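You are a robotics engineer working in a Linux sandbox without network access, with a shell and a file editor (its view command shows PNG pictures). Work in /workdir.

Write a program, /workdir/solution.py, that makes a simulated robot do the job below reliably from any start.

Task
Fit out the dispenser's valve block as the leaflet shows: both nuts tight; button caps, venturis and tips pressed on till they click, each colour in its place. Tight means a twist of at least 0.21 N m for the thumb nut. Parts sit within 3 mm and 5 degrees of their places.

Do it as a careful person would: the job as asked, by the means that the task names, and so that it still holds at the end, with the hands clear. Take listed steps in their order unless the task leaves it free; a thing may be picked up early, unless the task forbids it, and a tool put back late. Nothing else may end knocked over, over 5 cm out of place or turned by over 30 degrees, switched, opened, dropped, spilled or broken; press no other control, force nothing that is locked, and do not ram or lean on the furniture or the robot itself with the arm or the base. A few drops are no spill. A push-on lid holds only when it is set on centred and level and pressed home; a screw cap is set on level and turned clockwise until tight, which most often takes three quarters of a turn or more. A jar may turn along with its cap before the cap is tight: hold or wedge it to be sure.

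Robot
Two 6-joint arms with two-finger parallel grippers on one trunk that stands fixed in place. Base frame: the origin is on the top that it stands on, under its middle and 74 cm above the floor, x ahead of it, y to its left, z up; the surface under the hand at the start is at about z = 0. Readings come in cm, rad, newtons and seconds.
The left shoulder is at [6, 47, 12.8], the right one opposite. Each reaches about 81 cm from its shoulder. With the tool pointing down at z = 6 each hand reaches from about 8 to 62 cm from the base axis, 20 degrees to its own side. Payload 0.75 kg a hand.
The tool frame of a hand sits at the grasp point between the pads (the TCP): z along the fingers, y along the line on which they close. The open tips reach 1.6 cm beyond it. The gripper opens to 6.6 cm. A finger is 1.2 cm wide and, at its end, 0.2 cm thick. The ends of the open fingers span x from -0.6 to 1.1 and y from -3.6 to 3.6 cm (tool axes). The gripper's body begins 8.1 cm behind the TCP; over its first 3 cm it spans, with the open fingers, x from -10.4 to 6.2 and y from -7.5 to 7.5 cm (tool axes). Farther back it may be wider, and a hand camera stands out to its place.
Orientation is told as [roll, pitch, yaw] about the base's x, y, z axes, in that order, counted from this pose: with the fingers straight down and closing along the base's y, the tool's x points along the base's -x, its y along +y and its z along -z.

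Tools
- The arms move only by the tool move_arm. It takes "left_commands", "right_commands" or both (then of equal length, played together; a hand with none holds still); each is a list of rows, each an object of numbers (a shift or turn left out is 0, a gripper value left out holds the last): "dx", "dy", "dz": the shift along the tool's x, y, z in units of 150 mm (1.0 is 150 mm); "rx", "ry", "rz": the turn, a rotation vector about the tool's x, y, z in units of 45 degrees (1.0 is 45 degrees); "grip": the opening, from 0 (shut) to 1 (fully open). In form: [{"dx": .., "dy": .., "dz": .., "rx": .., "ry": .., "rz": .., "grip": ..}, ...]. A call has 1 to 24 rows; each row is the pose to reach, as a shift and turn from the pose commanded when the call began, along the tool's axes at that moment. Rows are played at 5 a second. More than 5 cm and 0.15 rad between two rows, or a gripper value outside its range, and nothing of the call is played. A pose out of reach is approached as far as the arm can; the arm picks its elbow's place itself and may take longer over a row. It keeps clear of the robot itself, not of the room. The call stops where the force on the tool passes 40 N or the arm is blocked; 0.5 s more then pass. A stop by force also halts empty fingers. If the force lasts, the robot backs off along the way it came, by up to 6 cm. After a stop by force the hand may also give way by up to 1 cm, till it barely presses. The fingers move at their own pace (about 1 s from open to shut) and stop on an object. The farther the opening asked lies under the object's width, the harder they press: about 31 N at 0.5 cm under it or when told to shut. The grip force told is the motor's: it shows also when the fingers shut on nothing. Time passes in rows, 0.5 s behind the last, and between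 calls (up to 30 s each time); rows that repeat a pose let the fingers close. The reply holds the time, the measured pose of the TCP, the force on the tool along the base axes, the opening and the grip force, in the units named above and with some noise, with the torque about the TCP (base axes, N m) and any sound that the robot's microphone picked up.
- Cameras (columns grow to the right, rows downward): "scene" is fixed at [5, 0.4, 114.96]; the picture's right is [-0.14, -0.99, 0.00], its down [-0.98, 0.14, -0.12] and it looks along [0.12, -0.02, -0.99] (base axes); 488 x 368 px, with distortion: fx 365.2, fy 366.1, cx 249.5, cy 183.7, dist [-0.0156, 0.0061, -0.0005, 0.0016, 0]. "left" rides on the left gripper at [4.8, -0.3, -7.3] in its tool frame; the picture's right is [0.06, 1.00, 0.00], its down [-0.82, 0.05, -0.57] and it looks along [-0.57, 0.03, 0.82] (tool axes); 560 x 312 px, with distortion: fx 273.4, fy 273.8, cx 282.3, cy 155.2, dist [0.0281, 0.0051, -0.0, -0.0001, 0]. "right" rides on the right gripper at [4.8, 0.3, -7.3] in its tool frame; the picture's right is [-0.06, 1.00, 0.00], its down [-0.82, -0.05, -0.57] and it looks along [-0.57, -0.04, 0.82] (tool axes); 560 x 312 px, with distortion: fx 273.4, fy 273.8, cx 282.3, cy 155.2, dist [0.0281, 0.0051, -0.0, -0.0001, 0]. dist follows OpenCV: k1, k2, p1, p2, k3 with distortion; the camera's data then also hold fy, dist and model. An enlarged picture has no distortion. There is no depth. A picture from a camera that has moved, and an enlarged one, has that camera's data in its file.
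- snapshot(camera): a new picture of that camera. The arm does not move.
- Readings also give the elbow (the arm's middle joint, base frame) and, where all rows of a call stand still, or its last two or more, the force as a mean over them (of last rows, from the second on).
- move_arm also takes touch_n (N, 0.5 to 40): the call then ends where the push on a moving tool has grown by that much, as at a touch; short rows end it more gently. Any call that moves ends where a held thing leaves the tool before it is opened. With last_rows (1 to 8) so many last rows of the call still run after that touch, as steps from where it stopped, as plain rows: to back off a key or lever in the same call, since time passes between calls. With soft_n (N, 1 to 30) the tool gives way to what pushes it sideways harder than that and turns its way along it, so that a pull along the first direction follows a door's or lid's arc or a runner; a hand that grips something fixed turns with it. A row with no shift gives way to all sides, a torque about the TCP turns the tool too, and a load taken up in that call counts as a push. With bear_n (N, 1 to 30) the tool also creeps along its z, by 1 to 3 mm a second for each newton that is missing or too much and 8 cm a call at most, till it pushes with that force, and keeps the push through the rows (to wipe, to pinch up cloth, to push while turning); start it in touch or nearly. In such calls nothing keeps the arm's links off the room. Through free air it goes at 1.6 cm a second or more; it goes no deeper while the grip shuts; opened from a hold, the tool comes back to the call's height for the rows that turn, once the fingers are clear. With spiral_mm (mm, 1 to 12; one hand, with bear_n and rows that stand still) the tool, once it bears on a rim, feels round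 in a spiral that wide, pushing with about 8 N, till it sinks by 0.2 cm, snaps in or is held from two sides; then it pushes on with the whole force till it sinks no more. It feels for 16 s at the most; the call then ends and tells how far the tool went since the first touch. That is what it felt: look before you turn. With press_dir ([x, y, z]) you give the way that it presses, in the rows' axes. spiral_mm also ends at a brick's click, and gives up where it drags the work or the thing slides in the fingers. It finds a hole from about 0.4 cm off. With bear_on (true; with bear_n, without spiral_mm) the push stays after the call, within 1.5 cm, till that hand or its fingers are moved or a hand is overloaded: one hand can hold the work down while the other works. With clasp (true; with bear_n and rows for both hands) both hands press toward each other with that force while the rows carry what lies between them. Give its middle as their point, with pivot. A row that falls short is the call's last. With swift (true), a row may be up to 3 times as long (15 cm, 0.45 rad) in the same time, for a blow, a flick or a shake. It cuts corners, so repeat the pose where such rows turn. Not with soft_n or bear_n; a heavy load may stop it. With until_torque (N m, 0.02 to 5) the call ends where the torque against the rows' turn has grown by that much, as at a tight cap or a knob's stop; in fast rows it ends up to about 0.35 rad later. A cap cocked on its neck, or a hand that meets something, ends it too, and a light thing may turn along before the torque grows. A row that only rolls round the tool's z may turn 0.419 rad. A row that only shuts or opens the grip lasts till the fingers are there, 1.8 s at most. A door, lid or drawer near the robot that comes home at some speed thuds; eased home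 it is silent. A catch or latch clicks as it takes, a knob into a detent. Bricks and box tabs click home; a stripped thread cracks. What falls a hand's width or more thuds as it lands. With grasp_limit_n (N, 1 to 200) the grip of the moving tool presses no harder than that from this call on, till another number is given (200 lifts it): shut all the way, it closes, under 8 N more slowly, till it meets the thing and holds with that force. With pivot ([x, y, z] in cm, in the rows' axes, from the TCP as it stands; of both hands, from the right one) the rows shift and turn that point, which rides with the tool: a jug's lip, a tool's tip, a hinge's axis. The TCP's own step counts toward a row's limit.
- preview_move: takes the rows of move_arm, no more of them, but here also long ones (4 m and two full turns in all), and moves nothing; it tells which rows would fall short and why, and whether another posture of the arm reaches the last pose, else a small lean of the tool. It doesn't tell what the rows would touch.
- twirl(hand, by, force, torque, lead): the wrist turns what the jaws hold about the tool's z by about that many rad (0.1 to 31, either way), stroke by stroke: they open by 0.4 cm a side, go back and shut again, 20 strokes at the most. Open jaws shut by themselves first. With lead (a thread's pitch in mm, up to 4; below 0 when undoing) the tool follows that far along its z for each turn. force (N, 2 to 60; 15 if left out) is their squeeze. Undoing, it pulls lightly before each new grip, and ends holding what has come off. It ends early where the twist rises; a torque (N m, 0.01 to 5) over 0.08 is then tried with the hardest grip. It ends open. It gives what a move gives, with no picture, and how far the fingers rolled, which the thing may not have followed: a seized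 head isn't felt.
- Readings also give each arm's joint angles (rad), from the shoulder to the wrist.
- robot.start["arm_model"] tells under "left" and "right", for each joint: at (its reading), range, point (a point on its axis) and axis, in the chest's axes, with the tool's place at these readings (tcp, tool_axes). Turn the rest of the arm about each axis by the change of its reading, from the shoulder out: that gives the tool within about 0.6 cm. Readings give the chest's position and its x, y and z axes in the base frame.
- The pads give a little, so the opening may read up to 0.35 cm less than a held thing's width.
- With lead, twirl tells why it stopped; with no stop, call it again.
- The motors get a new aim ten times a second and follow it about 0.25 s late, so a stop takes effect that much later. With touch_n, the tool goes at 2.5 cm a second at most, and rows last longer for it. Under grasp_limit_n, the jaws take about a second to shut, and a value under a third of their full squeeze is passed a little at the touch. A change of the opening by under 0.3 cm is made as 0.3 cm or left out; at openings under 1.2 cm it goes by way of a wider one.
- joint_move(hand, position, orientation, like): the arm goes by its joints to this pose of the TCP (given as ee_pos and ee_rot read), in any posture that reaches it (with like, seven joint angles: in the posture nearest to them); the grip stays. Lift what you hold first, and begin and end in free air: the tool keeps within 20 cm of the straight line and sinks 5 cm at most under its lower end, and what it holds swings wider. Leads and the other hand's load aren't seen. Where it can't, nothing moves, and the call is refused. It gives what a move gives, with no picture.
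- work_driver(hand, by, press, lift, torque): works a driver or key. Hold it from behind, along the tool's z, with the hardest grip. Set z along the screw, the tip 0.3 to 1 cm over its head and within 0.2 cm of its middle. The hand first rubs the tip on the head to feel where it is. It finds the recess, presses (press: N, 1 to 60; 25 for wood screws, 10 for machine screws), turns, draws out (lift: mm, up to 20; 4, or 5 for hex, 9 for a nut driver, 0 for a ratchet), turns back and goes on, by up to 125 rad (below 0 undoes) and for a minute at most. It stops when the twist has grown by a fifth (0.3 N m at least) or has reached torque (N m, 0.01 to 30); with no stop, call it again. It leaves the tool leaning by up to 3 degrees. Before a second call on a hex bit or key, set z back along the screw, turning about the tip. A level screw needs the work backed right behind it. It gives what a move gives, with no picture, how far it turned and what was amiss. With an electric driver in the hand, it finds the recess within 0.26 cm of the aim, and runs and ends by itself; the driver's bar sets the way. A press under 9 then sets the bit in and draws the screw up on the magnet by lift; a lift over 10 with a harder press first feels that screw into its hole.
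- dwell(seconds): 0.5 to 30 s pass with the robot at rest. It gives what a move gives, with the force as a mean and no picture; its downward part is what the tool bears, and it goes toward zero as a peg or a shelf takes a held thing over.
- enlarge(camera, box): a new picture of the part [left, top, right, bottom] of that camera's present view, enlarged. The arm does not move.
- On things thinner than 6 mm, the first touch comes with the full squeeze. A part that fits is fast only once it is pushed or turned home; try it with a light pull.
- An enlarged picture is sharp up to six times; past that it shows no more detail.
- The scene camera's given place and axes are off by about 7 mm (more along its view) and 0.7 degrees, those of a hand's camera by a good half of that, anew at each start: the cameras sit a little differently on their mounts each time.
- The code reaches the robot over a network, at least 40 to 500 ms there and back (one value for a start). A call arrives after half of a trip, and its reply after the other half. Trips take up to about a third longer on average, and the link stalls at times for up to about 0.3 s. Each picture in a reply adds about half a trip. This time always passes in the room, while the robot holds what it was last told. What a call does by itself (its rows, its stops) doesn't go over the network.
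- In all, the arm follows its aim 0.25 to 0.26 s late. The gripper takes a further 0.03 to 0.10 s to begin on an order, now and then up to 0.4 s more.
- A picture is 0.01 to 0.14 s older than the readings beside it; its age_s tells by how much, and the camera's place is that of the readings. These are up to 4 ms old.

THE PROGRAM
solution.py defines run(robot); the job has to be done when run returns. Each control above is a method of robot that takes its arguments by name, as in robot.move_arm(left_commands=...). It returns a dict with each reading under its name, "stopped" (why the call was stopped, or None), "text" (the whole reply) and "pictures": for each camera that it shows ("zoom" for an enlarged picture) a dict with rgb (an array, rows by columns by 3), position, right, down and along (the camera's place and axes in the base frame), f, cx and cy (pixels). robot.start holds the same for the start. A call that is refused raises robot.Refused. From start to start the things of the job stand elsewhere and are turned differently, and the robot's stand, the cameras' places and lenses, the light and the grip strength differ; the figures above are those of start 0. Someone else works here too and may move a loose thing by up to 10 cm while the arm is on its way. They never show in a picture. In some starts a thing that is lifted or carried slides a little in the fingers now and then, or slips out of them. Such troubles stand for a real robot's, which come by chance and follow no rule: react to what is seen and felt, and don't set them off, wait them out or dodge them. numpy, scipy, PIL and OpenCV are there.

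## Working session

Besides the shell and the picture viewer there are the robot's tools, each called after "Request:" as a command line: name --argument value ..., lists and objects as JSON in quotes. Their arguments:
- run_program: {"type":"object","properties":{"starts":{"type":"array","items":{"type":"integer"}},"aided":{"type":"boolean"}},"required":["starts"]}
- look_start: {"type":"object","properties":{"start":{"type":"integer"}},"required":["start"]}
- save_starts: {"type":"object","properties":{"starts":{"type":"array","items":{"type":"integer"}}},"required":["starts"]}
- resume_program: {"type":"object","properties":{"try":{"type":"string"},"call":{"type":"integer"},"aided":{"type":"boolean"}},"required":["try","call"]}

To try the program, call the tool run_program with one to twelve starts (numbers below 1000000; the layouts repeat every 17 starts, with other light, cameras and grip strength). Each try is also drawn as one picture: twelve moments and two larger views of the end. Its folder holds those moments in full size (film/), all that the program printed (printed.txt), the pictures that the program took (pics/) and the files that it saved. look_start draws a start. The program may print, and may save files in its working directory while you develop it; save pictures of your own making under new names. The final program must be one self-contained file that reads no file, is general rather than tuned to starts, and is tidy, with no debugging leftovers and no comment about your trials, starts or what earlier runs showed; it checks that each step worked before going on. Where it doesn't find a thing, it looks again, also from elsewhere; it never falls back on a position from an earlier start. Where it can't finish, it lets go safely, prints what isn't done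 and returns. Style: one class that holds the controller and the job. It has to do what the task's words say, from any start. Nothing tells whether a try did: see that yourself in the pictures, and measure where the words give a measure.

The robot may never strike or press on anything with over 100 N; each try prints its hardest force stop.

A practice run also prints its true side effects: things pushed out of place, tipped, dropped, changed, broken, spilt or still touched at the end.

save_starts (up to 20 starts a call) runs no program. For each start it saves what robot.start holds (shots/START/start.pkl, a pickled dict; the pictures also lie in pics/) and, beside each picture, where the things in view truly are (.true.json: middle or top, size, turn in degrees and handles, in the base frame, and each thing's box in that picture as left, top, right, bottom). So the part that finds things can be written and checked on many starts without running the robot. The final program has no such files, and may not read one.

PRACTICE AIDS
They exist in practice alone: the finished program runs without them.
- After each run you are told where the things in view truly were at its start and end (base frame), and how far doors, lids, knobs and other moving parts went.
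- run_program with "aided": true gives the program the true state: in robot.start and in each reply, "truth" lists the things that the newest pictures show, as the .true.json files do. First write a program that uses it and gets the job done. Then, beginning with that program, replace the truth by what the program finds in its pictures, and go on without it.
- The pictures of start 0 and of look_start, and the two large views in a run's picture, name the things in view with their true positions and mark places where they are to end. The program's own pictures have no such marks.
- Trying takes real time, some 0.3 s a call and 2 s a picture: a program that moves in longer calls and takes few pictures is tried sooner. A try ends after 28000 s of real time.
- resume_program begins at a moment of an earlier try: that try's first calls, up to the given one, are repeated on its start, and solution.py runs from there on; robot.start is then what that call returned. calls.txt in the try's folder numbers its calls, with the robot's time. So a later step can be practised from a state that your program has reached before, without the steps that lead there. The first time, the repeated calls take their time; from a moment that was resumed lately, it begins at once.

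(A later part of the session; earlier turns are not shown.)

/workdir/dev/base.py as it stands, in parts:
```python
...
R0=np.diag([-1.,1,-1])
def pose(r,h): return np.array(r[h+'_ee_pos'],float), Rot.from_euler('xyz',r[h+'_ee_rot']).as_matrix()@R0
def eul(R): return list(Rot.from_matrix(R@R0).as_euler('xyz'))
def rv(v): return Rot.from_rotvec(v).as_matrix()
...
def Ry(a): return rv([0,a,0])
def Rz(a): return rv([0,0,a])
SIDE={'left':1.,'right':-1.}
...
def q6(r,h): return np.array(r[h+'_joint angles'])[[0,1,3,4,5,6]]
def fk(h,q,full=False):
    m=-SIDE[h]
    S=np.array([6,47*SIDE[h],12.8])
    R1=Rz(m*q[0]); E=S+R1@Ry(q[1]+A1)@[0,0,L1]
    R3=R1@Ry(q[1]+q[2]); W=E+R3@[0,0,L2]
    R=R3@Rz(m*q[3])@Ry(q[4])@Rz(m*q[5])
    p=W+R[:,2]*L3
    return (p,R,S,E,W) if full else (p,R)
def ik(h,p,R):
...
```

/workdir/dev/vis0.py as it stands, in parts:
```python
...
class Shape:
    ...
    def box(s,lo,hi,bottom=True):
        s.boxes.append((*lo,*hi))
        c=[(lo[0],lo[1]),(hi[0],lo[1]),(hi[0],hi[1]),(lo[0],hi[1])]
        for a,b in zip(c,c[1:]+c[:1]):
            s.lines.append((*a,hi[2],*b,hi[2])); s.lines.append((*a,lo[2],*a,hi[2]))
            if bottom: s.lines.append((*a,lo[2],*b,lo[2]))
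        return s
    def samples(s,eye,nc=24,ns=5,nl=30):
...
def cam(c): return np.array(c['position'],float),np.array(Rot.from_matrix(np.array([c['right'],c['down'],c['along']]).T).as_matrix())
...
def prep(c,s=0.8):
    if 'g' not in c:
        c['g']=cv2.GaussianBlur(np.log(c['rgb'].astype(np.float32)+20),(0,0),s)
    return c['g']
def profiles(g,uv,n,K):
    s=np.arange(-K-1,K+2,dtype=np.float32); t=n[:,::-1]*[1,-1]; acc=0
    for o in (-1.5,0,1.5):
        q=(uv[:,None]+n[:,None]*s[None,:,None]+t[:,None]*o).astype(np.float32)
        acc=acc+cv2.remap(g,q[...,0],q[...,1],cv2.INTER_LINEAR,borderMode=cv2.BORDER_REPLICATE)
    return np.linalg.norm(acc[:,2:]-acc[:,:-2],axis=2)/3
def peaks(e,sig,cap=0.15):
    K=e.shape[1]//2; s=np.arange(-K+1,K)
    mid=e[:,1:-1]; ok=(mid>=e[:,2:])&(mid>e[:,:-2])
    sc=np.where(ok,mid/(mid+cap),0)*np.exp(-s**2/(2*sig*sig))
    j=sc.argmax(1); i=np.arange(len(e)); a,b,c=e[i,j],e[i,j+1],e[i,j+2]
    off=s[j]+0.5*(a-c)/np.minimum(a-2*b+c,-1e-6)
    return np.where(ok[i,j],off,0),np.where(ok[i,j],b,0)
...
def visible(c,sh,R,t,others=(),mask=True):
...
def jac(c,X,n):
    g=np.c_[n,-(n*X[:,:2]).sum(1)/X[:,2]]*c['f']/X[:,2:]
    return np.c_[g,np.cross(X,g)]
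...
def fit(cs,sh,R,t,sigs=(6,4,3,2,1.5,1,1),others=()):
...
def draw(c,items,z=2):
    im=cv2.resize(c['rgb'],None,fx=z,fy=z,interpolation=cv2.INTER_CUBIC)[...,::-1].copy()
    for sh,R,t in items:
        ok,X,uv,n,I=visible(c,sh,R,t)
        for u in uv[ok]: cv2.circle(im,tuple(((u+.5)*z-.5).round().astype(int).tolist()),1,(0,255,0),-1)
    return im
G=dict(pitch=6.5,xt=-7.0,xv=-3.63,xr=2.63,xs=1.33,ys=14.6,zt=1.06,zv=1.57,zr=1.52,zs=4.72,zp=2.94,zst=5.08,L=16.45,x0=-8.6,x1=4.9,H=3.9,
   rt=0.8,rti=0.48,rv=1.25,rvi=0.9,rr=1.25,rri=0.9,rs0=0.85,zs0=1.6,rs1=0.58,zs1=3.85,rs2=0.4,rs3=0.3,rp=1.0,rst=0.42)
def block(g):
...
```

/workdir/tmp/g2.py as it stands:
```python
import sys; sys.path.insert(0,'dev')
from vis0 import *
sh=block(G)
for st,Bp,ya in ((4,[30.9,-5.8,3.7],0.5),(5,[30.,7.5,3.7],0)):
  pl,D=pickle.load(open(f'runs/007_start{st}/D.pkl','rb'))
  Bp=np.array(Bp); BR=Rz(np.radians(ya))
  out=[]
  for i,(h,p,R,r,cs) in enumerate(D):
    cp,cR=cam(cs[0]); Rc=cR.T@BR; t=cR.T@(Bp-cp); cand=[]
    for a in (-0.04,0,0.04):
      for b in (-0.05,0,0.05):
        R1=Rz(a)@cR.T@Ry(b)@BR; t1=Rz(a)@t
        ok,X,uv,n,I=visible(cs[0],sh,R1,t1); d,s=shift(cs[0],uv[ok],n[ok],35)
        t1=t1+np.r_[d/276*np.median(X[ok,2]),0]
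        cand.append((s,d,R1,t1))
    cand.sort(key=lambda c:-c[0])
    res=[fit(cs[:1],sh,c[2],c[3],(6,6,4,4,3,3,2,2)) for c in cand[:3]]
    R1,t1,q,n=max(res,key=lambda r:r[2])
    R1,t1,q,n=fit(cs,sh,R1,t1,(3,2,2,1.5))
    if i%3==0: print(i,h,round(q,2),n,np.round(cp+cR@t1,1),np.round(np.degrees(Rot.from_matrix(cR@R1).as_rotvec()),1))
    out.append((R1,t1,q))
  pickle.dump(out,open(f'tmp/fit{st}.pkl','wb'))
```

```bash
cd /workdir && sed -i 's/(5,\[30.,7.5,3.7\],0)/(5,[30.6,9.6,3.8],1.0)/; s/(4,\[30.9,-5.8,3.7\],0.5),//; s/for st,Bp,ya in (\(.*\)):$/for st,Bp,ya in [\1]:/' tmp/g2.py && python3 tmp/g2.py | tail -12 && cat > tmp/g3.py <<'E'
import sys; sys.path.insert(0,'dev')
from vis0 import *
V=[]
for st in (4,5):
    pl,D=pickle.load(open(f'runs/007_start{st}/D.pkl','rb')); F=pickle.load(open(f'tmp/fit{st}.pkl','rb'))
    V+=[[d[4],f[0],f[1]] for d,f in list(zip(D,F))[::2] if f[2]>0.48]
print(len(V))
g=dict(G); names=[k for k in g if k!='pitch']
for it,sig in enumerate((4,3,3,2,2,1.5,1.2)):
    sh=block(g); dsh=[block({**g,k:g[k]+0.001}) for k in names]
    H=np.eye(len(names))*10; b=np.zeros(len(names))
    for v in V:
        cs,R,t=v; R,t,q,n=fit(cs,sh,R,t,(sig,)); v[1:]=R,t
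        eye=-R.T@t; P0=sh.samples(eye)[0]; dP=np.array([(s.samples(eye)[0]-P0)@R.T/0.001 for s in dsh])
        Js=[];rs=[];ws=[]
        for c in cs:
            ok,X,uv,n,I=visible(c,sh,R,t)
            if ok.sum()<3: continue
            o,e=peaks(profiles(prep(c),uv[ok],n[ok],int(2*sig)+2),sig*1.2)
            J=jac(c,X[ok],n[ok]); Js.append(np.c_[J,np.einsum('knj,nj->nk',dP[:,ok],J[:,:3])]); rs.append(o); ws.append(e**2/(e**2+0.06**2)/(1+(o/sig)**2)**2)
        J,r,w=np.vstack(Js),np.concatenate(rs),np.concatenate(ws)
        A=J.T@(J*w[:,None]); y=J.T@(w*r); K=np.linalg.solve(A[:6,:6],A[:6,6:])
        H+=A[6:,6:]-A[6:,:6]@K; b+=y[6:]-K.T@y[:6]
    dx=np.linalg.solve(H,b)
    for k,d in zip(names,dx): g[k]+=d
    print(it,round(q,2),np.abs(dx).max())
print({k:round(float(v),3) for k,v in g.items()})
pickle.dump(g,open('tmp/G.pkl','wb'))
sh=block(g)
cv2.imwrite('tmp/a.png',np.vstack([np.hstack([draw(v[0][1],[(sh,v[1],v[2])],1.5) for v in V[k:k+2]]) for k in (2,16)]))
E
time python3 tmp/g3.py
```

```text
24 right 0.5 1672 [30.8  8.6  3.3] [-1.9  0.9  2.5]
27 right 0.46 1387 [31.1  8.7  3.6] [-3.1 -0.2  1.8]
30 left 0.59 1399 [30.6 10.6  5.3] [-0.3 -1.1  0.7]
33 left 0.53 1503 [30.5 10.6  4.8] [-0.2  0.3  0.1]
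36 left 0.36 1616 [30.7  9.5  4.9] [-0.4 -0.3  0.1]
39 left 0.48 1658 [30.3  9.9  4.8] [-1.6  0.4 -0.1]
42 left 0.44 734 [30.5 10.3  4.9] [ 1.8  1.7 -0.1]
45 left 0.55 1674 [30.2 10.6  4.9] [-0.4  0.6 -0.1]
48 left 0.33 1037 [30.7  9.9  3.9] [-0.9 -2.8 -0.3]
51 left 0.32 1050 [29.9 10.   5. ] [ 3.2 -2.7  2.7]
54 left 0.35 1501 [30.6  9.5  4.5] [-1.6 -0.5 -0.8]
57 left 0.41 1380 [30.7  9.2  5.1] [-0.8 -0.6 -0. ]
48
0 0.57 0.1332014936493867
1 0.74 0.21606261126489731
2 0.77 0.12752250231903028
3 0.8 0.10928798695559208
4 0.79 0.0591652168774294
5 0.8 0.03621940097327058
6 0.8 0.019311681848950366
{'pitch': 6.5, 'xt': -6.815, 'xv': -3.564, 'xr': 2.644, 'xs': 1.276, 'ys': 14.405, 'zt': 1.064, 'zv': 1.529, 'zr': 1.516, 'zs': 4.639, 'zp': 2.805, 'zst': 4.964, 'L': 16.172, 'x0': -8.452, 'x1': 4.815, 'H': 4.409, 'rt': 0.779, 'rti': 0.396, 'rv': 1.217, 'rvi': 0.801, 'rr': 1.271, 'rri': 0.908, 'rs0': 0.817, 'zs0': 1.594, 'rs1': 0.539, 'zs1': 3.765, 'rs2': 0.403, 'rs3': 0.283, 'rp': 0.896, 'rst': 0.324}
real	0m32.776s
user	1m3.073s
sys	0m0.440s
```

View /workdir/tmp/a.png

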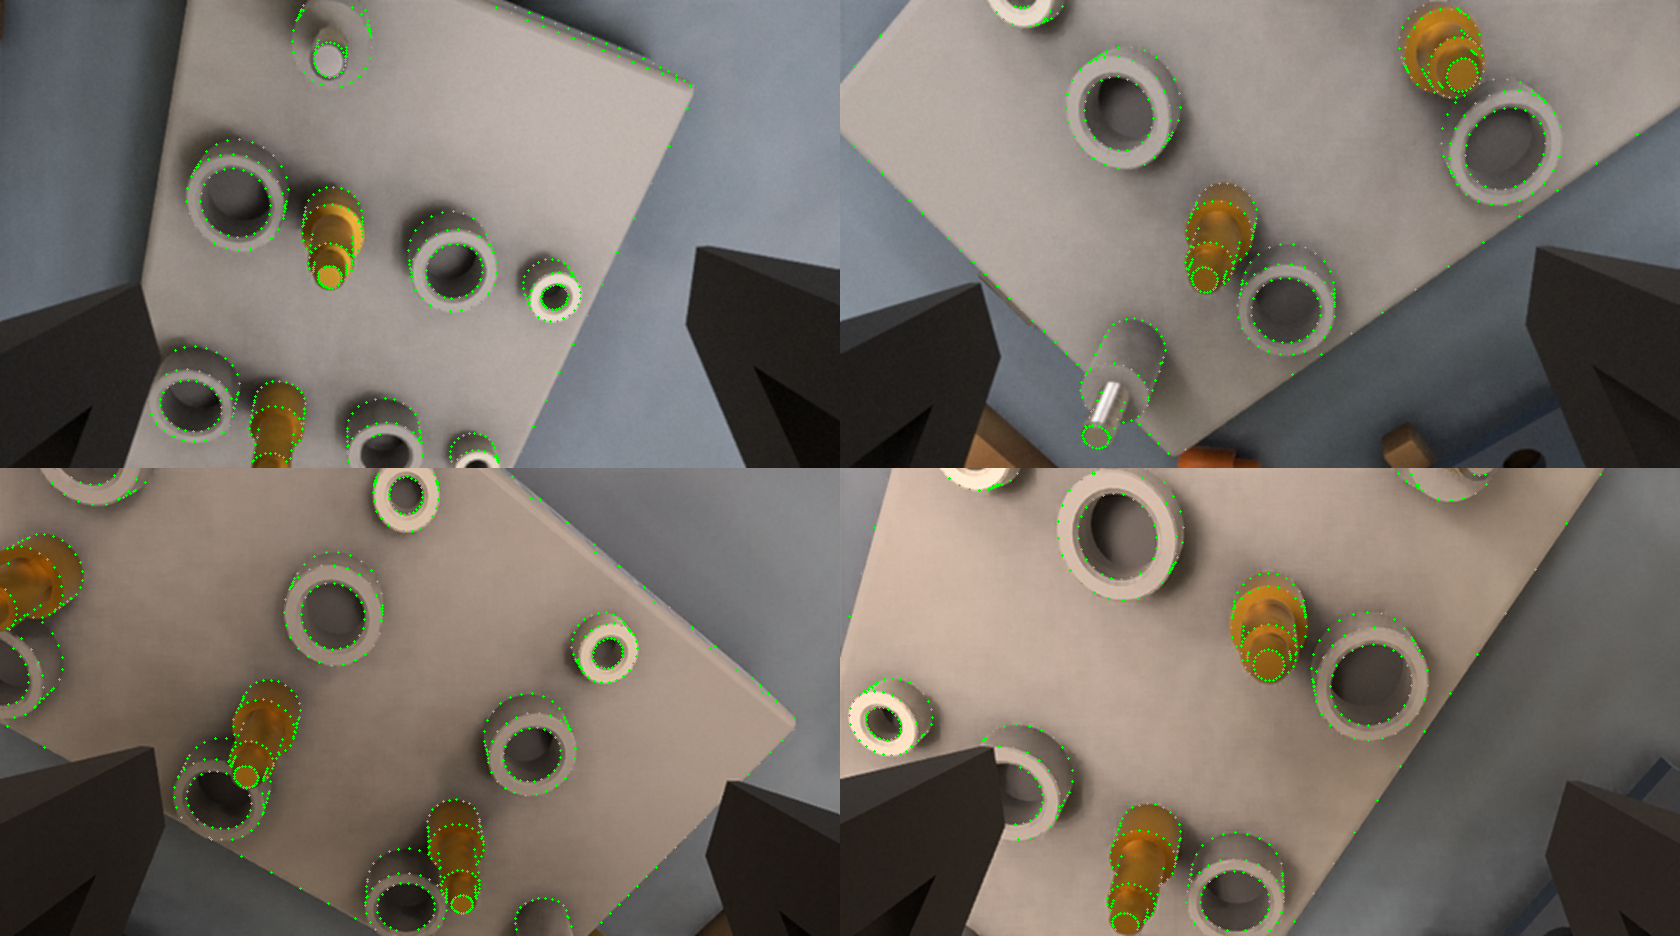

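```bash
cd /workdir && cat > tmp/g4.py <<'E'
import sys; sys.path.insert(0,'dev')
from vis0 import *
g=pickle.load(open('tmp/G.pkl','rb')); sh=block(g)
def plate(p):
    s=Shape(); s.box((-p['w'],-p['l'],-p['t']),(p['w'],p['l'],0))
    for k in (-1.5,-.5,.5,1.5): s.circles.append((p['hx'],k*p['pitch'],p['hr'],0))
    for k in (-1,1): s.circles.append((p['sx'],k*p['sy'],p['sr'],0))
    return s
for st,Bp,ya,P in ((4,[30.9,-5.8,3.9],0.5,dict(x=14.3,y=-5.1,z=-2.0,a=-0.01)),(5,[30.6,9.6,4.2],1.0,dict(x=13.6,y=-6.2,z=-2.0,a=-0.01))):
    pl,D=pickle.load(open(f'runs/007_start{st}/D.pkl','rb')); F=pickle.load(open(f'tmp/fit{st}.pkl','rb'))
    V=[]
    for d,f in zip(D,F):
        R,t,q,n=fit(d[4],sh,f[0],f[1],(4,3,2,1.5,1,1))
        V.append((d,R,t,q))
    pickle.dump([v[1:] for v in V],open(f'tmp/fitb{st}.pkl','wb'))
    print(np.round([v[3] for v in V],2))
    P.update(w=2.7,l=16.1,t=0.8,hx=-1.28,pitch=6.5,hr=0.7,sx=0,sy=14.4,sr=0.42); names=list(P)
    def pts(P,eye):
        R=Rz(P['a']); o=np.array([P['x'],P['y'],P['z']]); return plate(P).samples(R.T@(eye-o))[0]@R.T+o
    for sig in (10,8,6,4,3,2,2,1.5,1,1):
        Js=[];rs=[];ws=[]
        for d,R,t,q in V:
            if q<0.65: continue
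            eye=-R.T@t; P0=pts(P,eye); dP=np.array([(pts({**P,k:P[k]+1e-4},eye)-P0)@R.T/1e-4 for k in names])
            for c in d[4][:1 if sig>3 else 2]:
                ok,X,uv,n,I=visible(c,plate(P),R@Rz(P['a']),t+R@[P['x'],P['y'],P['z']],[(sh,R,t)])
                if ok.sum()<3: continue
                o,e=peaks(profiles(prep(c),uv[ok],n[ok],int(2*sig)+2),sig*1.2)
                J=jac(c,X[ok],n[ok]); Js.append(np.einsum('knj,nj->nk',dP[:,ok],J[:,:3])); rs.append(o); ws.append(e**2/(e**2+0.06**2)/(1+(o/sig)**2)**2)
        J,r,w=np.vstack(Js),np.concatenate(rs),np.concatenate(ws)
        dx=np.linalg.solve(J.T@(J*w[:,None])+np.diag([1]*4+[1e9 if sig>3 else 1]*9),J.T@(w*r))
        for k,d in zip(names,dx): P[k]+=d
    print({k:round(float(v),3) for k,v in P.items()},np.mean(abs(r)<1))
E
time python3 tmp/g4.py; cat shots/*/pics/*.true.json | python3 -c "
import sys,re,collections
print(collections.Counter(re.findall(r'\"name\": \"([a-z ]+)\", \"centre\": \[[^\]]*\], \"size\": (\[[^\]]*\])',sys.stdin.read())))"
```

```text
[0.8  0.8  0.82 0.83 0.78 0.84 0.82 0.8  0.8  0.79 0.8  0.77 0.82 0.7
 0.83 0.83 0.76 0.8  0.81 0.84 0.75 0.83 0.83 0.8  0.85 0.72 0.81 0.81
 0.8  0.82 0.84 0.78 0.87 0.86 0.83 0.84 0.85 0.81 0.86 0.84 0.84 0.84
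 0.84 0.85 0.84 0.86 0.81 0.75 0.81 0.85 0.84 0.68 0.85 0.84 0.83 0.81
 0.84 0.81 0.83 0.81]
{'x': 14.332, 'y': -4.692, 'z': -1.809, 'a': -0.024, 'w': 2.651, 'l': 15.948, 't': 0.81, 'hx': -1.263, 'pitch': 6.511, 'hr': 0.668, 'sx': 0.013, 'sy': 14.398, 'sr': 0.394} 0.9520536998561611
[0.71 0.67 0.74 0.55 0.76 0.73 0.67 0.66 0.69 0.64 0.74 0.6  0.73 0.79
 0.76 0.58 0.65 0.68 0.74 0.62 0.77 0.68 0.75 0.57 0.7  0.66 0.79 0.69
 0.66 0.65 0.81 0.69 0.36 0.75 0.43 0.68 0.6  0.74 0.69 0.75 0.61 0.75
 0.79 0.59 0.42 0.79 0.67 0.4  0.31 0.35 0.83 0.33 0.28 0.71 0.35 0.64
 0.8  0.52 0.8  0.75]
{'x': 13.485, 'y': -6.504, 'z': -1.838, 'a': 0.0, 'w': 2.66, 'l': 15.965, 't': 0.808, 'hx': -1.258, 'pitch': 6.515, 'hr': 0.674, 'sx': 0.02, 'sy': 14.414, 'sr': 0.387} 0.9439190675170442
Counter({('venturi', '[2.3, 2.3, 5.6]'): 195, ('metering tip', '[1.5, 1.5, 3.0]'): 195, ('inlet strainer', '[2.3, 2.2, 2.7]'): 192, ('button cap', '[2.6, 2.6, 1.8]'): 177, ('retaining plate', '[32.4, 5.4, 0.8]'): 51, ('thumb nut', '[2.8, 2.8, 1.5]'): 6})
real	0m15.757s
user	0m15.820s
sys	0m0.321s
```

```bash
cd /workdir && cat > tmp/k1.py <<'E'
import sys; sys.path.insert(0,'dev')
from vis0 import *
from scipy.optimize import least_squares
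np.set_printoptions(linewidth=200,suppress=True,precision=2)
SC=6.6/6.5
def axes(h,q):
    m=-SIDE[h]; p,R,S,E,W=fk(h,q,True); R1=Rz(m*q[0]); R3=R1@Ry(q[1]+q[2]); R4=R3@Rz(m*q[3])
    return np.array([[0,0,m],R1[:,1],R1[:,1],m*R3[:,2],R4[:,1],m*R[:,2]]),np.array([S,S,E,W,W,W])
def grav(h,q):
    p,R,S,E,W=fk(h,q,True); A,O=axes(h,q)
    ms=[((S+E)/2,0.8,1),((E+W)/2,0.7,2),(W+R[:,2]*9-R[:,0]*1,0.9,5)]
    return np.array([sum(A[j]@np.cross(c-O[j],[0,0,-9.8*m])/100 for c,m,k in ms if j<=k) for j in range(6)])
for st,B0 in ((4,[30.9,-5.8,0]),(5,[30.6,9.6,0])):
    pl,D=pickle.load(open(f'runs/007_start{st}/D.pkl','rb')); F=pickle.load(open(f'tmp/fitb{st}.pkl','rb'))
    V=[(d[0],q6(d[3],d[0]),*pose(d[3],d[0]),*cam(d[4][0]),f[0],f[1]*SC) for d,f in zip(D,F) if f[2]>0.64]
    G_=[grav(v[0],v[1]) for v in V]
    def res(x,mode):
        out=[]
        for (h,q,p,R,cp,cR,Rb,tb),g in zip(V,G_):
            y=x[4:].reshape(2,-1)[int(h=='left')]
            dq=y[:6]+(y[12:18]*g if mode>0 else 0)+(y[18:24]*np.tanh(g/0.05) if mode>1 else 0)
            p0,R0_=fk(h,q); p1,R1=fk(h,q+dq); Q=R1@R0_.T
            cp1=p1+Q@(cp-p+R@y[6:9]); cR1=Q@cR@rv(y[9:12])
            BR=Rz(x[2]); Bp=np.r_[x[:2],x[3]]
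            Rm=BR@Rb.T; pm=Bp-Rm@tb
            tcp=cR.T@(p-cp)
            out.append(np.r_[(pm+Rm@tcp)-(cp1+cR1@tcp),np.degrees(Rot.from_matrix(Rm@cR1.T).as_rotvec())*0.3])
        return np.array(out)
    for mode in (0,1,2):
        pr=np.r_[np.zeros(4),np.tile(np.r_[[1]*6,[.05]*3,[3]*3,[1]*12],2)]
        s=least_squares(lambda x:np.r_[res(x,mode).ravel(),pr*x],np.r_[B0,4.1,np.zeros(48)],loss='soft_l1',f_scale=0.1)
        r=res(s.x,mode); print(st,mode,s.x[:4],'rms',np.sqrt((r**2).mean(0))/[1,1,1,.3,.3,.3])
        for y in s.x[4:].reshape(2,-1): print('   off',np.degrees(y[:6]),'cam',y[6:9],np.degrees(y[9:12]),'k',np.degrees(y[12:18]),'bl',np.degrees(y[18:]))
E
time python3 tmp/k1.py
```

```text
4 0 [30.39 -6.43 -0.01  4.15] rms [0.05 0.04 0.07 0.12 0.13 0.07]
   off [-0.76 -0.27 -0.4   1.47  2.41  0.36] cam [-0.25 -0.01 -0.49] [0.06 0.66 0.12] k [ 0. -0. -0.  0. -0. -0.] bl [ 0.  0. -0. -0.  0. -0.]
   off [ 0.26 -0.32  0.35  0.02  0.29  2.89] cam [-0.09 -0.16  0.02] [ 0.05  0.15 -0.24] k [0. 0. 0. 0. 0. 0.] bl [0. 0. 0. 0. 0. 0.]
4 1 [30.28 -6.45 -0.01  4.16] rms [0.05 0.04 0.07 0.1  0.11 0.07]
   off [-0.68 -0.62  2.01  1.5   2.54  0.37] cam [-0.25  0.   -0.39] [-0.02  0.6   0.18] k [-0.    0.03 -0.64  0.73  0.39 -0.37] bl [ 0.  0.  0. -0. -0. -0.]
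   off [ 0.36 -0.6   0.06  0.03  0.33  2.96] cam [-0.09 -0.17  0.05] [ 0.01  0.16 -0.25] k [ 0.    0.03  0.09  0.36 -0.07  0.52] bl [0. 0. 0. 0. 0. 0.]
4 2 [30.28 -6.45 -0.01  4.16] rms [0.05 0.04 0.07 0.09 0.11 0.07]
   off [-0.68 -0.32  0.99  1.51  2.52  0.38] cam [-0.23  0.   -0.4 ] [0.06 0.58 0.17] k [ 0.    0.03 -0.63  0.95  0.38  0.  ] bl [ 0.   -0.32  0.99 -0.12 -0.05 -0.09]
   off [ 0.36 -0.31 -0.05  0.04  0.34  2.97] cam [-0.08 -0.17  0.06] [ 0.07  0.17 -0.22] k [ 0.    0.03  0.12  0.62  0.   -0.01] bl [ 0.   -0.31 -0.05 -0.1  -0.04  0.11]
5 0 [30.98 10.21  0.01  3.88] rms [0.04 0.03 0.05 0.11 0.14 0.06]
   off [ 0.18 -0.14 -0.14  0.8  -2.1   1.81] cam [-0.11  0.13 -0.09] [-0.16  0.09  0.38] k [ 0.  0.  0. -0. -0. -0.] bl [-0. -0. -0.  0.  0. -0.]
   off [-0.52  0.06  0.37  0.22 -0.16 -0.4 ] cam [-0.36  0.25  1.  ] [-0.45  0.36  0.3 ] k [0. 0. 0. 0. 0. 0.] bl [0. 0. 0. 0. 0. 0.]
5 1 [31.03 10.18  0.01  3.77] rms [0.04 0.03 0.04 0.09 0.14 0.07]
   off [ 0.11 -0.05  1.2   0.81 -2.16  1.75] cam [-0.1   0.13 -0.  ] [-0.23  0.09  0.39] k [-0.   -0.01 -0.34  0.34  0.56  0.3 ] bl [-0. -0. -0. -0. -0.  0.]
   off [-0.57  0.27 -0.05  0.22 -0.2  -0.46] cam [-0.36  0.25  1.08] [-0.5   0.36  0.29] k [ 0.   -0.02  0.1   0.19  0.35 -0.41] bl [0. 0. 0. 0. 0. 0.]
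5 2 [31.02 10.19  0.01  3.76] rms [0.04 0.03 0.04 0.09 0.14 0.06]
   off [ 0.12 -0.03  0.59  0.8  -2.16  1.76] cam [-0.08  0.14  0.  ] [-0.12  0.11  0.39] k [ 0.   -0.01 -0.34  0.52  0.71  0.02] bl [ 0.   -0.03  0.59 -0.1  -0.12  0.03]
   off [-0.57  0.12 -0.05  0.21 -0.2  -0.45] cam [-0.35  0.25  1.08] [-0.46  0.35  0.29] k [-0.   -0.02  0.12  0.37  0.5   0.02] bl [ 0.    0.12 -0.05 -0.06 -0.09 -0.07]
real	0m41.645s
user	0m52.488s
sys	0m0.092s
```

```bash
cd /workdir
cat > solution.py <<'E'
import sys,os
sys.path.insert(0,'/workdir/dev')
from base import *
np.set_printoptions(linewidth=200,suppress=True,precision=2)
def row(d,w=(0,0,0),**k): return dict(dx=d[0]/15,dy=d[1]/15,dz=d[2]/15,rx=w[0]/(np.pi/4),ry=w[1]/(np.pi/4),rz=w[2]/(np.pi/4),**k)
def run(robot):
    h='right'
    robot.joint_move(hand='left',position=[25,38,25],orientation=[0,0,0])
    def err(r,p,R):
        a,B=pose(r,h); return p-a, Rot.from_matrix(R@B.T).as_rotvec(),B
    for p in ([33,-10,14],[22,-35,8]):
      p=np.array(p,float); R=R0
      for mode in ('plain','dither'):
        robot.joint_move(hand=h,position=list(p+[-2,-3,4]),orientation=eul(R))
        r=robot.joint_move(hand=h,position=list(p),orientation=eul(R))
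        print('--',mode,p)
        for i in range(8):
            e,w,B=err(r,p,R); print(r['time'],e*10,np.degrees(w),r[h+'_contact_force'])
            if mode=='plain': rows=[row(B.T@e,B.T@w)]*2
            else: rows=[row(B.T@e+a*np.array([.6,.6,.6]),B.T@w+a*np.array([.02,.02,.02])) for a in (1,-.8,.6,-.4,.25,-.12,0,0)]
            r=robot.move_arm(right_commands=rows)
        for i in range(3):
            r=robot.dwell(seconds=2); e,w,B=err(r,p,R); print('dw',r['time'],e*10,np.degrees(w),r[h+'_contact_force'])
    p=np.array([33,-10,14.]); r=robot.joint_move(hand=h,position=list(p),orientation=eul(R0))
    for ax in range(3):
        for sg in (1,-1):
            out=[]
            for i in range(8):
                a=pose(r,h)[0]; r=robot.move_arm(right_commands=[row(R0.T@np.eye(3)[ax]*0.1*sg)]); out.append(((pose(r,h)[0]-a)*10).round(1).tolist())
            print(ax,sg,out)
    D=[]
    r=robot.joint_move(hand=h,position=[25,-20,20],orientation=[0,0,0])
    for g in (1,0.7,0.4,0.2,0):
        r=robot.move_arm(right_commands=[{'grip':g}]); print(g,r['right_width'],r['right_gripper_force'],r['time'])
        D.append((r['right_width'],r,[robot.enlarge(camera=h,box=b)['pictures']['zoom'] for b in ([0,0,560,312],[170,40,390,163])]))
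    pickle.dump(D,open('F.pkl','wb'))
    r=robot.joint_move(hand=h,position=[30,-5,20],orientation=[0,0,0])
    r=robot.move_arm(right_commands=[{'grip':0.35}])
    r=robot.joint_move(hand='left',position=[27,17,22],orientation=[0,-1.0,-1.57])
    a=robot.enlarge(camera='left',box=[0,0,560,312])['pictures']['zoom']
    r2=robot.joint_move(hand=h,position=[30,-5,20],orientation=[0,0,1.57])
    b=robot.enlarge(camera='left',box=[0,0,560,312])['pictures']['zoom']
    pickle.dump([(r,a),(r2,b)],open('G.pkl','wb'))
    cv2.imwrite('g.png',cv2.resize(np.vstack([a['rgb'][::-1,::-1,::-1],b['rgb'][::-1,::-1,::-1]]),None,fx=2,fy=2))
E
```

```text
(no output)
```

Request:
run_program --starts '[4]' --aided true

```text
start 4: the program ran to its end; ended at 155 s after 124 calls; force stops 0; side effects: none; picture: runs/008_start4/film.png
truly, at the start (base frame, cm): inlet strainer middle [46.6, 30.6, 1.4], turned 136.0 degrees; inlet strainer middle [22.8, 20.6, 1.4], turned 104.0 degrees; inlet strainer middle [48.3, 16.9, 1.4], turned 81.0 degrees; inlet strainer middle [22.9, 28.4, 1.4], turned 3.0 degrees; retaining plate middle [45.4, -11.2, 1.8], turned -91.0 degrees; venturi middle [35.4, 42.4, 1.2], turned -39.0 degrees; metering tip middle [38.4, -23.6, 0.8], turned 104.0 degrees; button cap middle [49.6, -22.7, 0.9], turned 13.0 degrees; venturi middle [18.0, 14.8, 1.2], turned 78.0 degrees; metering tip middle [21.5, -36.3, 0.8], turned 158.0 degrees; button cap middle [27.7, -52.7, 0.9], turned -170.0 degrees; metering tip middle [46.7, -34.0, 0.8], turned 80.0 degrees; button cap middle [29.8, -35.1, 2.7], turned 0.0 degrees; venturi middle [27.0, 24.2, 1.2], turned 85.0 degrees; metering tip middle [36.5, -54.1, 0.7], turned -7.0 degrees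; button cap middle [46.7, -51.6, 0.9], turned 128.0 degrees
truly, at the end (base frame, cm): inlet strainer middle [46.6, 30.6, 1.4], turned 136.0 degrees; inlet strainer middle [22.8, 20.6, 1.4], turned 104.0 degrees; inlet strainer middle [48.3, 16.9, 1.4], turned 81.0 degrees; inlet strainer middle [22.9, 28.4, 1.4], turned 3.0 degrees; retaining plate middle [45.4, -11.2, 1.8], turned -91.0 degrees; venturi middle [35.4, 42.4, 1.2], turned -39.0 degrees; metering tip middle [38.4, -23.6, 0.8], turned 104.0 degrees; button cap middle [49.6, -22.7, 0.9], turned 13.0 degrees; venturi middle [18.0, 14.8, 1.2], turned 78.0 degrees; metering tip middle [21.5, -36.3, 0.8], turned 158.0 degrees; button cap middle [27.7, -52.7, 0.9], turned -170.0 degrees; venturi middle [16.2, 33.2, 1.2], turned 23.0 degrees; metering tip middle [46.7, -34.0, 0.8], turned 80.0 degrees; button cap middle [29.8, -35.1, 2.7], turned 0.0 degrees; venturi middle [27.0, 24.2, 1.2], turned 85.0 degrees; metering tip middle [36.5, -54.1, 0.7], turned -7.0 degrees
 0.11 -0.  ] [0.1, 1.8, 0.2]
dw 46.3 [-1.1  0.9  0.3] [-0.23  0.11 -0.  ] [0.3, 0.2, -0.6]
dw 48.9 [-1.1  0.8 -0.1] [-0.23  0.23 -0.  ] [-0.3, 1.2, -1.2]
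-- plain [ 22. -35.   8.]
52.0 [ 0.4  1.5 -0.5] [ 0.11 -0.29 -0.11] [-0.5, -0.6, 0.7]
53.1 [ 0.5 -0.5  1.7] [0.   0.   0.11] [-0.3, 0.1, 0.9]
54.3 [ 1.  -0.1  1.7] [ 0.11 -0.11  0.11] [0.5, -0.3, -0.3]
55.4 [1.2 0.2 1.6] [ 0.23 -0.29 -0.  ] [-1.2, 0.2, -0.2]
56.4 [1.1 0.4 1.2] [ 0.29 -0.29 -0.12] [-1.0, -0.2, -2.1]
57.4 [ 0.1 -0.2 -0.1] [-0.    0.11 -0.11] [1.3, 0.9, -1.5]
58.5 [-0.4  0.2 -0.3] [-0.    0.11 -0.23] [0.2, 0.2, -0.9]
59.5 [-0.5  0.1 -0.2] [-0.    0.11 -0.11] [1.3, 0.3, -2.4]
dw 63.1 [-0.5  0.3 -0.7] [-0.29 -0.11  0.29] [-1.5, 0.7, -1.3]
dw 65.8 [-0.7  0.2 -1.2] [-0.29 -0.11  0.4 ] [0.4, 0.3, -0.2]
dw 68.4 [-0.9  0.1 -1.5] [-0.29 -0.11  0.4 ] [-0.6, 0.9, -0.1]
-- dither [ 22. -35.   8.]
70.5 [ 0.5  1.2 -0.3] [ 0.23 -0.    0.29] [1.1, 0.4, 1.0]
72.8 [ 0.8 -0.1  3. ] [ 0.12 -0.4  -0.29] [0.3, 0.8, -0.5]
75.0 [ 2.2 -0.3  0.1] [ 0.17 -0.11 -0.  ] [-0.2, -0.2, 0.4]
77.3 [-0.5  1.5  1.8] [ 0.11 -0.23 -0.17] [1.0, 1.3, -0.4]
79.7 [0.3 0.4 0.5] [0.   0.   0.23] [-0.6, 0.6, -1.8]
81.9 [ 0.3  0.  -1.3] [-0.    0.06 -0.29] [-0.3, 0.4, -0.1]
84.1 [-1.   0.3 -0.4] [-0.   -0.06  0.29] [-0.5, 0.1, -0.5]
86.3 [-1.  -1.6 -0.8] [-0.23  0.29 -0.23] [2.2, 2.1, -0.2]
dw 91.2 [ 0.  -0.7  0.4] [ 0.11 -0.    0.11] [1.4, 0.8, 0.2]
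dw 93.8 [ 0.2 -0.6  0.6] [ 0.11 -0.    0.11] [1.7, 1.6, 1.3]
dw 96.5 [ 0.3 -0.5  0.7] [0.11 0.   0.  ] [0.9, 0.1, 1.4]
0 1 [[0.1, 0.2, 0.1], [0.6, 0.7, -1.0], [0.2, 0.3, 0.3], [0.9, 1.0, 0.5], [0.8, -0.5, 0.3], [0.8, -0.3, -0.5], [0.1, 0.1, 0.1], [1.2, 0.3, -0.8]]
0 -1 [[0.1, 0.1, 0.0], [0.1, 0.0, 0.1], [0.0, 0.0, 0.0], [0.0, 0.0, -0.1], [-0.1, -0.1, -0.1], [-0.6, -0.3, -0.7], [-0.4, -0.4, -0.3], [-1.5, 1.0, -0.4]]
1 1 [[0.0, 0.0, 0.0], [-0.8, 0.6, 0.2], [-0.5, 0.4, 0.0], [0.0, 0.1, 0.0], [-0.3, 1.6, 1.6], [-0.4, 0.7, 0.2], [0.6, 1.0, 0.1], [-0.4, 0.5, -0.2]]
1 -1 [[-0.1, 0.2, 0.2], [0.0, 0.1, 0.0], [0.0, 0.0, 0.0], [-0.6, -0.4, -1.0], [-0.4, -0.8, -1.2], [0.0, -1.1, -1.1], [0.2, -0.6, -0.5], [0.0, -1.1, -1.0]]
2 1 [[0.2, -0.1, 0.1], [-0.1, -0.1, 0.1], [-0.2, -0.5, 0.1], [-0.3, -0.3, 0.1], [-0.5, -0.9, 0.5], [0.0, 0.0, 0.3], [-0.2, 0.1, 0.6], [0.1, 0.1, 0.9]]
2 -1 [[0.0, 0.0, 0.3], [0.1, 0.0, 0.2], [0.5, 0.6, 0.0], [0.1, 0.1, 0.1], [0.3, 0.4, 0.0], [0.1, 0.0, -0.6], [0.2, 0.0, -0.5], [0.0, 0.0, -0.3]]
1 6.61 0.1 140.8
0.7 4.61 0.0 142.4
0.4 2.61 0.0 144.0
0.2 1.3 0.0 145.4
0 0.0 25.9 146.8
```

```bash
cd /workdir && cat runs/008_start4/printed.txt
```

```text
-- plain [ 33. -10.  14.]
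4.6 [1.8 4.7 6.6] [ 1.32 -0.8  -0.24] [-2.3, -2.9, -0.9]
5.6 [-0.6 -0.3  5. ] [ 0.11 -0.    0.4 ] [-0.3, 0.0, -0.5]
6.6 [-0.3 -1.2 -0.5] [ 0.11 -0.17  0.11] [-0.6, -1.5, -1.6]
7.7 [-0.8 -1.6  1.1] [-0.11 -0.   -0.11] [2.8, 3.4, 0.2]
8.7 [-0.2 -1.1  1.7] [ 0.   -0.11 -0.11] [3.3, 4.9, 0.5]
9.8 [ 0.4 -0.4  1.5] [ 0.   -0.11 -0.11] [2.5, 3.6, -0.2]
10.8 [ 0.8  0.  -0.2] [-0.11 -0.   -0.11] [3.5, 3.5, -0.1]
11.9 [ 1.5  1.3 -0.4] [ 0.29 -0.17  0.23] [0.6, 0.4, -1.2]
dw 15.7 [ 0.1 -0.1 -3.1] [-0.11  0.11 -0.17] [0.3, 1.6, -0.4]
dw 18.3 [ 0.2 -0.3 -3.5] [-0.17  0.11 -0.17] [0.9, -0.1, -0.5]
dw 20.9 [ 0.  -0.5 -3.8] [-0.17  0.23 -0.17] [0.6, 0.6, -0.8]
-- dither [ 33. -10.  14.]
23.0 [1.9 4.3 6.3] [ 1.03 -0.74 -0.18] [-2.0, -3.0, -1.2]
25.2 [ 0.2 -3.2  5.5] [ 0.52 -0.29  0.11] [0.3, 0.0, -1.0]
27.4 [-1.8 -0.5 -1. ] [-0.11  0.11  0.29] [1.9, 2.9, -0.9]
29.7 [0.1 0.8 1.8] [ 0.11 -0.06 -0.11] [0.5, 1.3, -0.1]
31.9 [ 0.3 -1.4 -0.3] [-0.29  0.11 -0.23] [1.2, 3.2, -0.1]
34.4 [1.8 2.  2.1] [ 0.29 -0.23 -0.  ] [-0.4, -0.4, -0.1]
36.6 [-1.2 -0.7 -3.1] [-0.17  0.23  0.11] [-0.7, 0.4, -1.6]
38.8 [0.1 0.2 0.7] [ 0.29 -0.17 -0.  ] [-0.5, -0.2, -1.5]
dw 43.7 [-1.1  0.8  0.9] [-0.23  0.11 -0.  ] [0.1, 1.8, 0.2]
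dw 46.3 [-1.1  0.9  0.3] [-0.23  0.11 -0.  ] [0.3, 0.2, -0.6]
dw 48.9 [-1.1  0.8 -0.1] [-0.23  0.23 -0.  ] [-0.3, 1.2, -1.2]
-- plain [ 22. -35.   8.]
52.0 [ 0.4  1.5 -0.5] [ 0.11 -0.29 -0.11] [-0.5, -0.6, 0.7]
53.1 [ 0.5 -0.5  1.7] [0.   0.   0.11] [-0.3, 0.1, 0.9]
54.3 [ 1.  -0.1  1.7] [ 0.11 -0.11  0.11] [0.5, -0.3, -0.3]
55.4 [1.2 0.2 1.6] [ 0.23 -0.29 -0.  ] [-1.2, 0.2, -0.2]
56.4 [1.1 0.4 1.2] [ 0.29 -0.29 -0.12] [-1.0, -0.2, -2.1]
57.4 [ 0.1 -0.2 -0.1] [-0.    0.11 -0.11] [1.3, 0.9, -1.5]
58.5 [-0.4  0.2 -0.3] [-0.    0.11 -0.23] [0.2, 0.2, -0.9]
59.5 [-0.5  0.1 -0.2] [-0.    0.11 -0.11] [1.3, 0.3, -2.4]
dw 63.1 [-0.5  0.3 -0.7] [-0.29 -0.11  0.29] [-1.5, 0.7, -1.3]
dw 65.8 [-0.7  0.2 -1.2] [-0.29 -0.11  0.4 ] [0.4, 0.3, -0.2]
dw 68.4 [-0.9  0.1 -1.5] [-0.29 -0.11  0.4 ] [-0.6, 0.9, -0.1]
-- dither [ 22. -35.   8.]
70.5 [ 0.5  1.2 -0.3] [ 0.23 -0.    0.29] [1.1, 0.4, 1.0]
72.8 [ 0.8 -0.1  3. ] [ 0.12 -0.4  -0.29] [0.3, 0.8, -0.5]
75.0 [ 2.2 -0.3  0.1] [ 0.17 -0.11 -0.  ] [-0.2, -0.2, 0.4]
77.3 [-0.5  1.5  1.8] [ 0.11 -0.23 -0.17] [1.0, 1.3, -0.4]
79.7 [0.3 0.4 0.5] [0.   0.   0.23] [-0.6, 0.6, -1.8]
81.9 [ 0.3  0.  -1.3] [-0.    0.06 -0.29] [-0.3, 0.4, -0.1]
84.1 [-1.   0.3 -0.4] [-0.   -0.06  0.29] [-0.5, 0.1, -0.5]
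86.3 [-1.  -1.6 -0.8] [-0.23  0.29 -0.23] [2.2, 2.1, -0.2]
dw 91.2 [ 0.  -0.7  0.4] [ 0.11 -0.    0.11] [1.4, 0.8, 0.2]
dw 93.8 [ 0.2 -0.6  0.6] [ 0.11 -0.    0.11] [1.7, 1.6, 1.3]
dw 96.5 [ 0.3 -0.5  0.7] [0.11 0.   0.  ] [0.9, 0.1, 1.4]
0 1 [[0.1, 0.2, 0.1], [0.6, 0.7, -1.0], [0.2, 0.3, 0.3], [0.9, 1.0, 0.5], [0.8, -0.5, 0.3], [0.8, -0.3, -0.5], [0.1, 0.1, 0.1], [1.2, 0.3, -0.8]]
0 -1 [[0.1, 0.1, 0.0], [0.1, 0.0, 0.1], [0.0, 0.0, 0.0], [0.0, 0.0, -0.1], [-0.1, -0.1, -0.1], [-0.6, -0.3, -0.7], [-0.4, -0.4, -0.3], [-1.5, 1.0, -0.4]]
1 1 [[0.0, 0.0, 0.0], [-0.8, 0.6, 0.2], [-0.5, 0.4, 0.0], [0.0, 0.1, 0.0], [-0.3, 1.6, 1.6], [-0.4, 0.7, 0.2], [0.6, 1.0, 0.1], [-0.4, 0.5, -0.2]]
1 -1 [[-0.1, 0.2, 0.2], [0.0, 0.1, 0.0], [0.0, 0.0, 0.0], [-0.6, -0.4, -1.0], [-0.4, -0.8, -1.2], [0.0, -1.1, -1.1], [0.2, -0.6, -0.5], [0.0, -1.1, -1.0]]
2 1 [[0.2, -0.1, 0.1], [-0.1, -0.1, 0.1], [-0.2, -0.5, 0.1], [-0.3, -0.3, 0.1], [-0.5, -0.9, 0.5], [0.0, 0.0, 0.3], [-0.2, 0.1, 0.6], [0.1, 0.1, 0.9]]
2 -1 [[0.0, 0.0, 0.3], [0.1, 0.0, 0.2], [0.5, 0.6, 0.0], [0.1, 0.1, 0.1], [0.3, 0.4, 0.0], [0.1, 0.0, -0.6], [0.2, 0.0, -0.5], [0.0, 0.0, -0.3]]
1 6.61 0.1 140.8
0.7 4.61 0.0 142.4
0.4 2.61 0.0 144.0
0.2 1.3 0.0 145.4
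0 0.0 25.9 146.8
```

```bash
cd /workdir && cat > tmp/k2.py <<'E'
import sys; sys.path.insert(0,'dev')
from vis0 import *
exec(open('tmp/k1.py').read().split('for st,B0')[0])
for st in (4,5):
    pl,D=pickle.load(open(f'runs/007_start{st}/D.pkl','rb'))
    for hh in ('right','left'):
        X=[];prev=None
        for h,p,R,r,cs in D:
            if h!=hh: continue
            q=q6(r,h); qc=min(ik(h,p,R),key=lambda a:abs(a-q).max()); qm=min(ik(h,*pose(r,h)),key=lambda a:abs(a-q).max())
            if prev is not None: X.append((qc-q,grav(h,q),np.sign(qc-prev),qm-q))
            prev=q
        X=np.array(X)
        print(st,hh,'ik-q',(X[:,3].mean(0)*1e3),X[:,3].std(0)*1e3)
        for j in range(6):
            A=np.c_[X[:,1,j],X[:,2,j],np.ones(len(X))]; c=np.linalg.lstsq(A,X[:,0,j]*1e3,rcond=1e-6)[0]
            print('   ',j,c,'res',np.std(A@c-X[:,0,j]*1e3).round(2),'g range',X[:,1,j].min().round(2),X[:,1,j].max().round(2))
E
python3 tmp/k2.py
```

```text
4 right ik-q [ 0.05 -1.6   2.24  0.26 -0.79  0.53] [0.64 0.78 0.96 1.33 0.75 1.09]
    0 [0.   2.73 0.02] res 1.69 g range 0.0 0.0
    1 [-2.62 11.16 -1.18] res 2.07 g range 3.55 8.24
    2 [-2.08  5.48  2.08] res 2.5 g range 3.11 3.78
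    3 [-11.13   2.22   0.12] res 1.82 g range -0.5 0.3
    4 [-7.55  2.   -0.14] res 2.82 g range -0.26 0.56
    5 [-34.84   4.23   1.68] res 3.25 g range -0.01 0.02
4 left ik-q [-0.11 -1.69  2.4   0.26 -1.03  0.71] [0.63 1.19 1.76 1.24 1.54 1.07]
    0 [ 0.    1.72 -0.45] res 1.74 g range 0.0 0.0
    1 [-2.28 12.34 -3.67] res 3.45 g range 6.65 8.94
    2 [  3.21   4.69 -16.94] res 4.95 g range 3.49 3.97
    3 [-13.16   1.44   0.89] res 1.78 g range -0.55 0.36
    4 [-10.98   2.19  -0.06] res 3.66 g range -0.06 0.4
    5 [-44.05   3.38   0.57] res 2.26 g range -0.01 0.02
5 right ik-q [ 0.15 -1.99  2.81 -0.4  -1.05  0.89] [0.62 1.65 2.84 1.07 1.81 1.34]
    0 [ 0.    0.98 -0.33] res 1.49 g range 0.0 0.0
    1 [-2.5  12.45 -1.81] res 5.48 g range 5.56 9.03
    2 [-12.41   5.8   41.45] res 4.07 g range 3.33 3.96
    3 [-7.5   1.89  0.94] res 2.19 g range -0.53 0.29
    4 [-3.38  2.11 -1.36] res 3.04 g range -0.15 0.53
    5 [-165.37    3.51    0.46] res 3.11 g range -0.02 0.01
5 left ik-q [ 0.15 -1.86  2.42 -0.17 -1.17  0.74] [0.64 1.02 1.18 0.88 1.04 1.06]
    0 [ 0.   2.8 -0.1] res 1.35 g range 0.0 0.0
    1 [-2.69 12.11 -0.88] res 1.93 g range 4.3 8.65
    2 [-4.83  6.07 12.32] res 3.12 g range 3.46 3.89
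    3 [-12.89   1.65   0.47] res 2.08 g range -0.32 0.31
    4 [-3.1   2.11 -0.2 ] res 2.28 g range -0.2 0.36
    5 [11.87  4.28  0.54] res 2.92 g range -0.02 0.03
```

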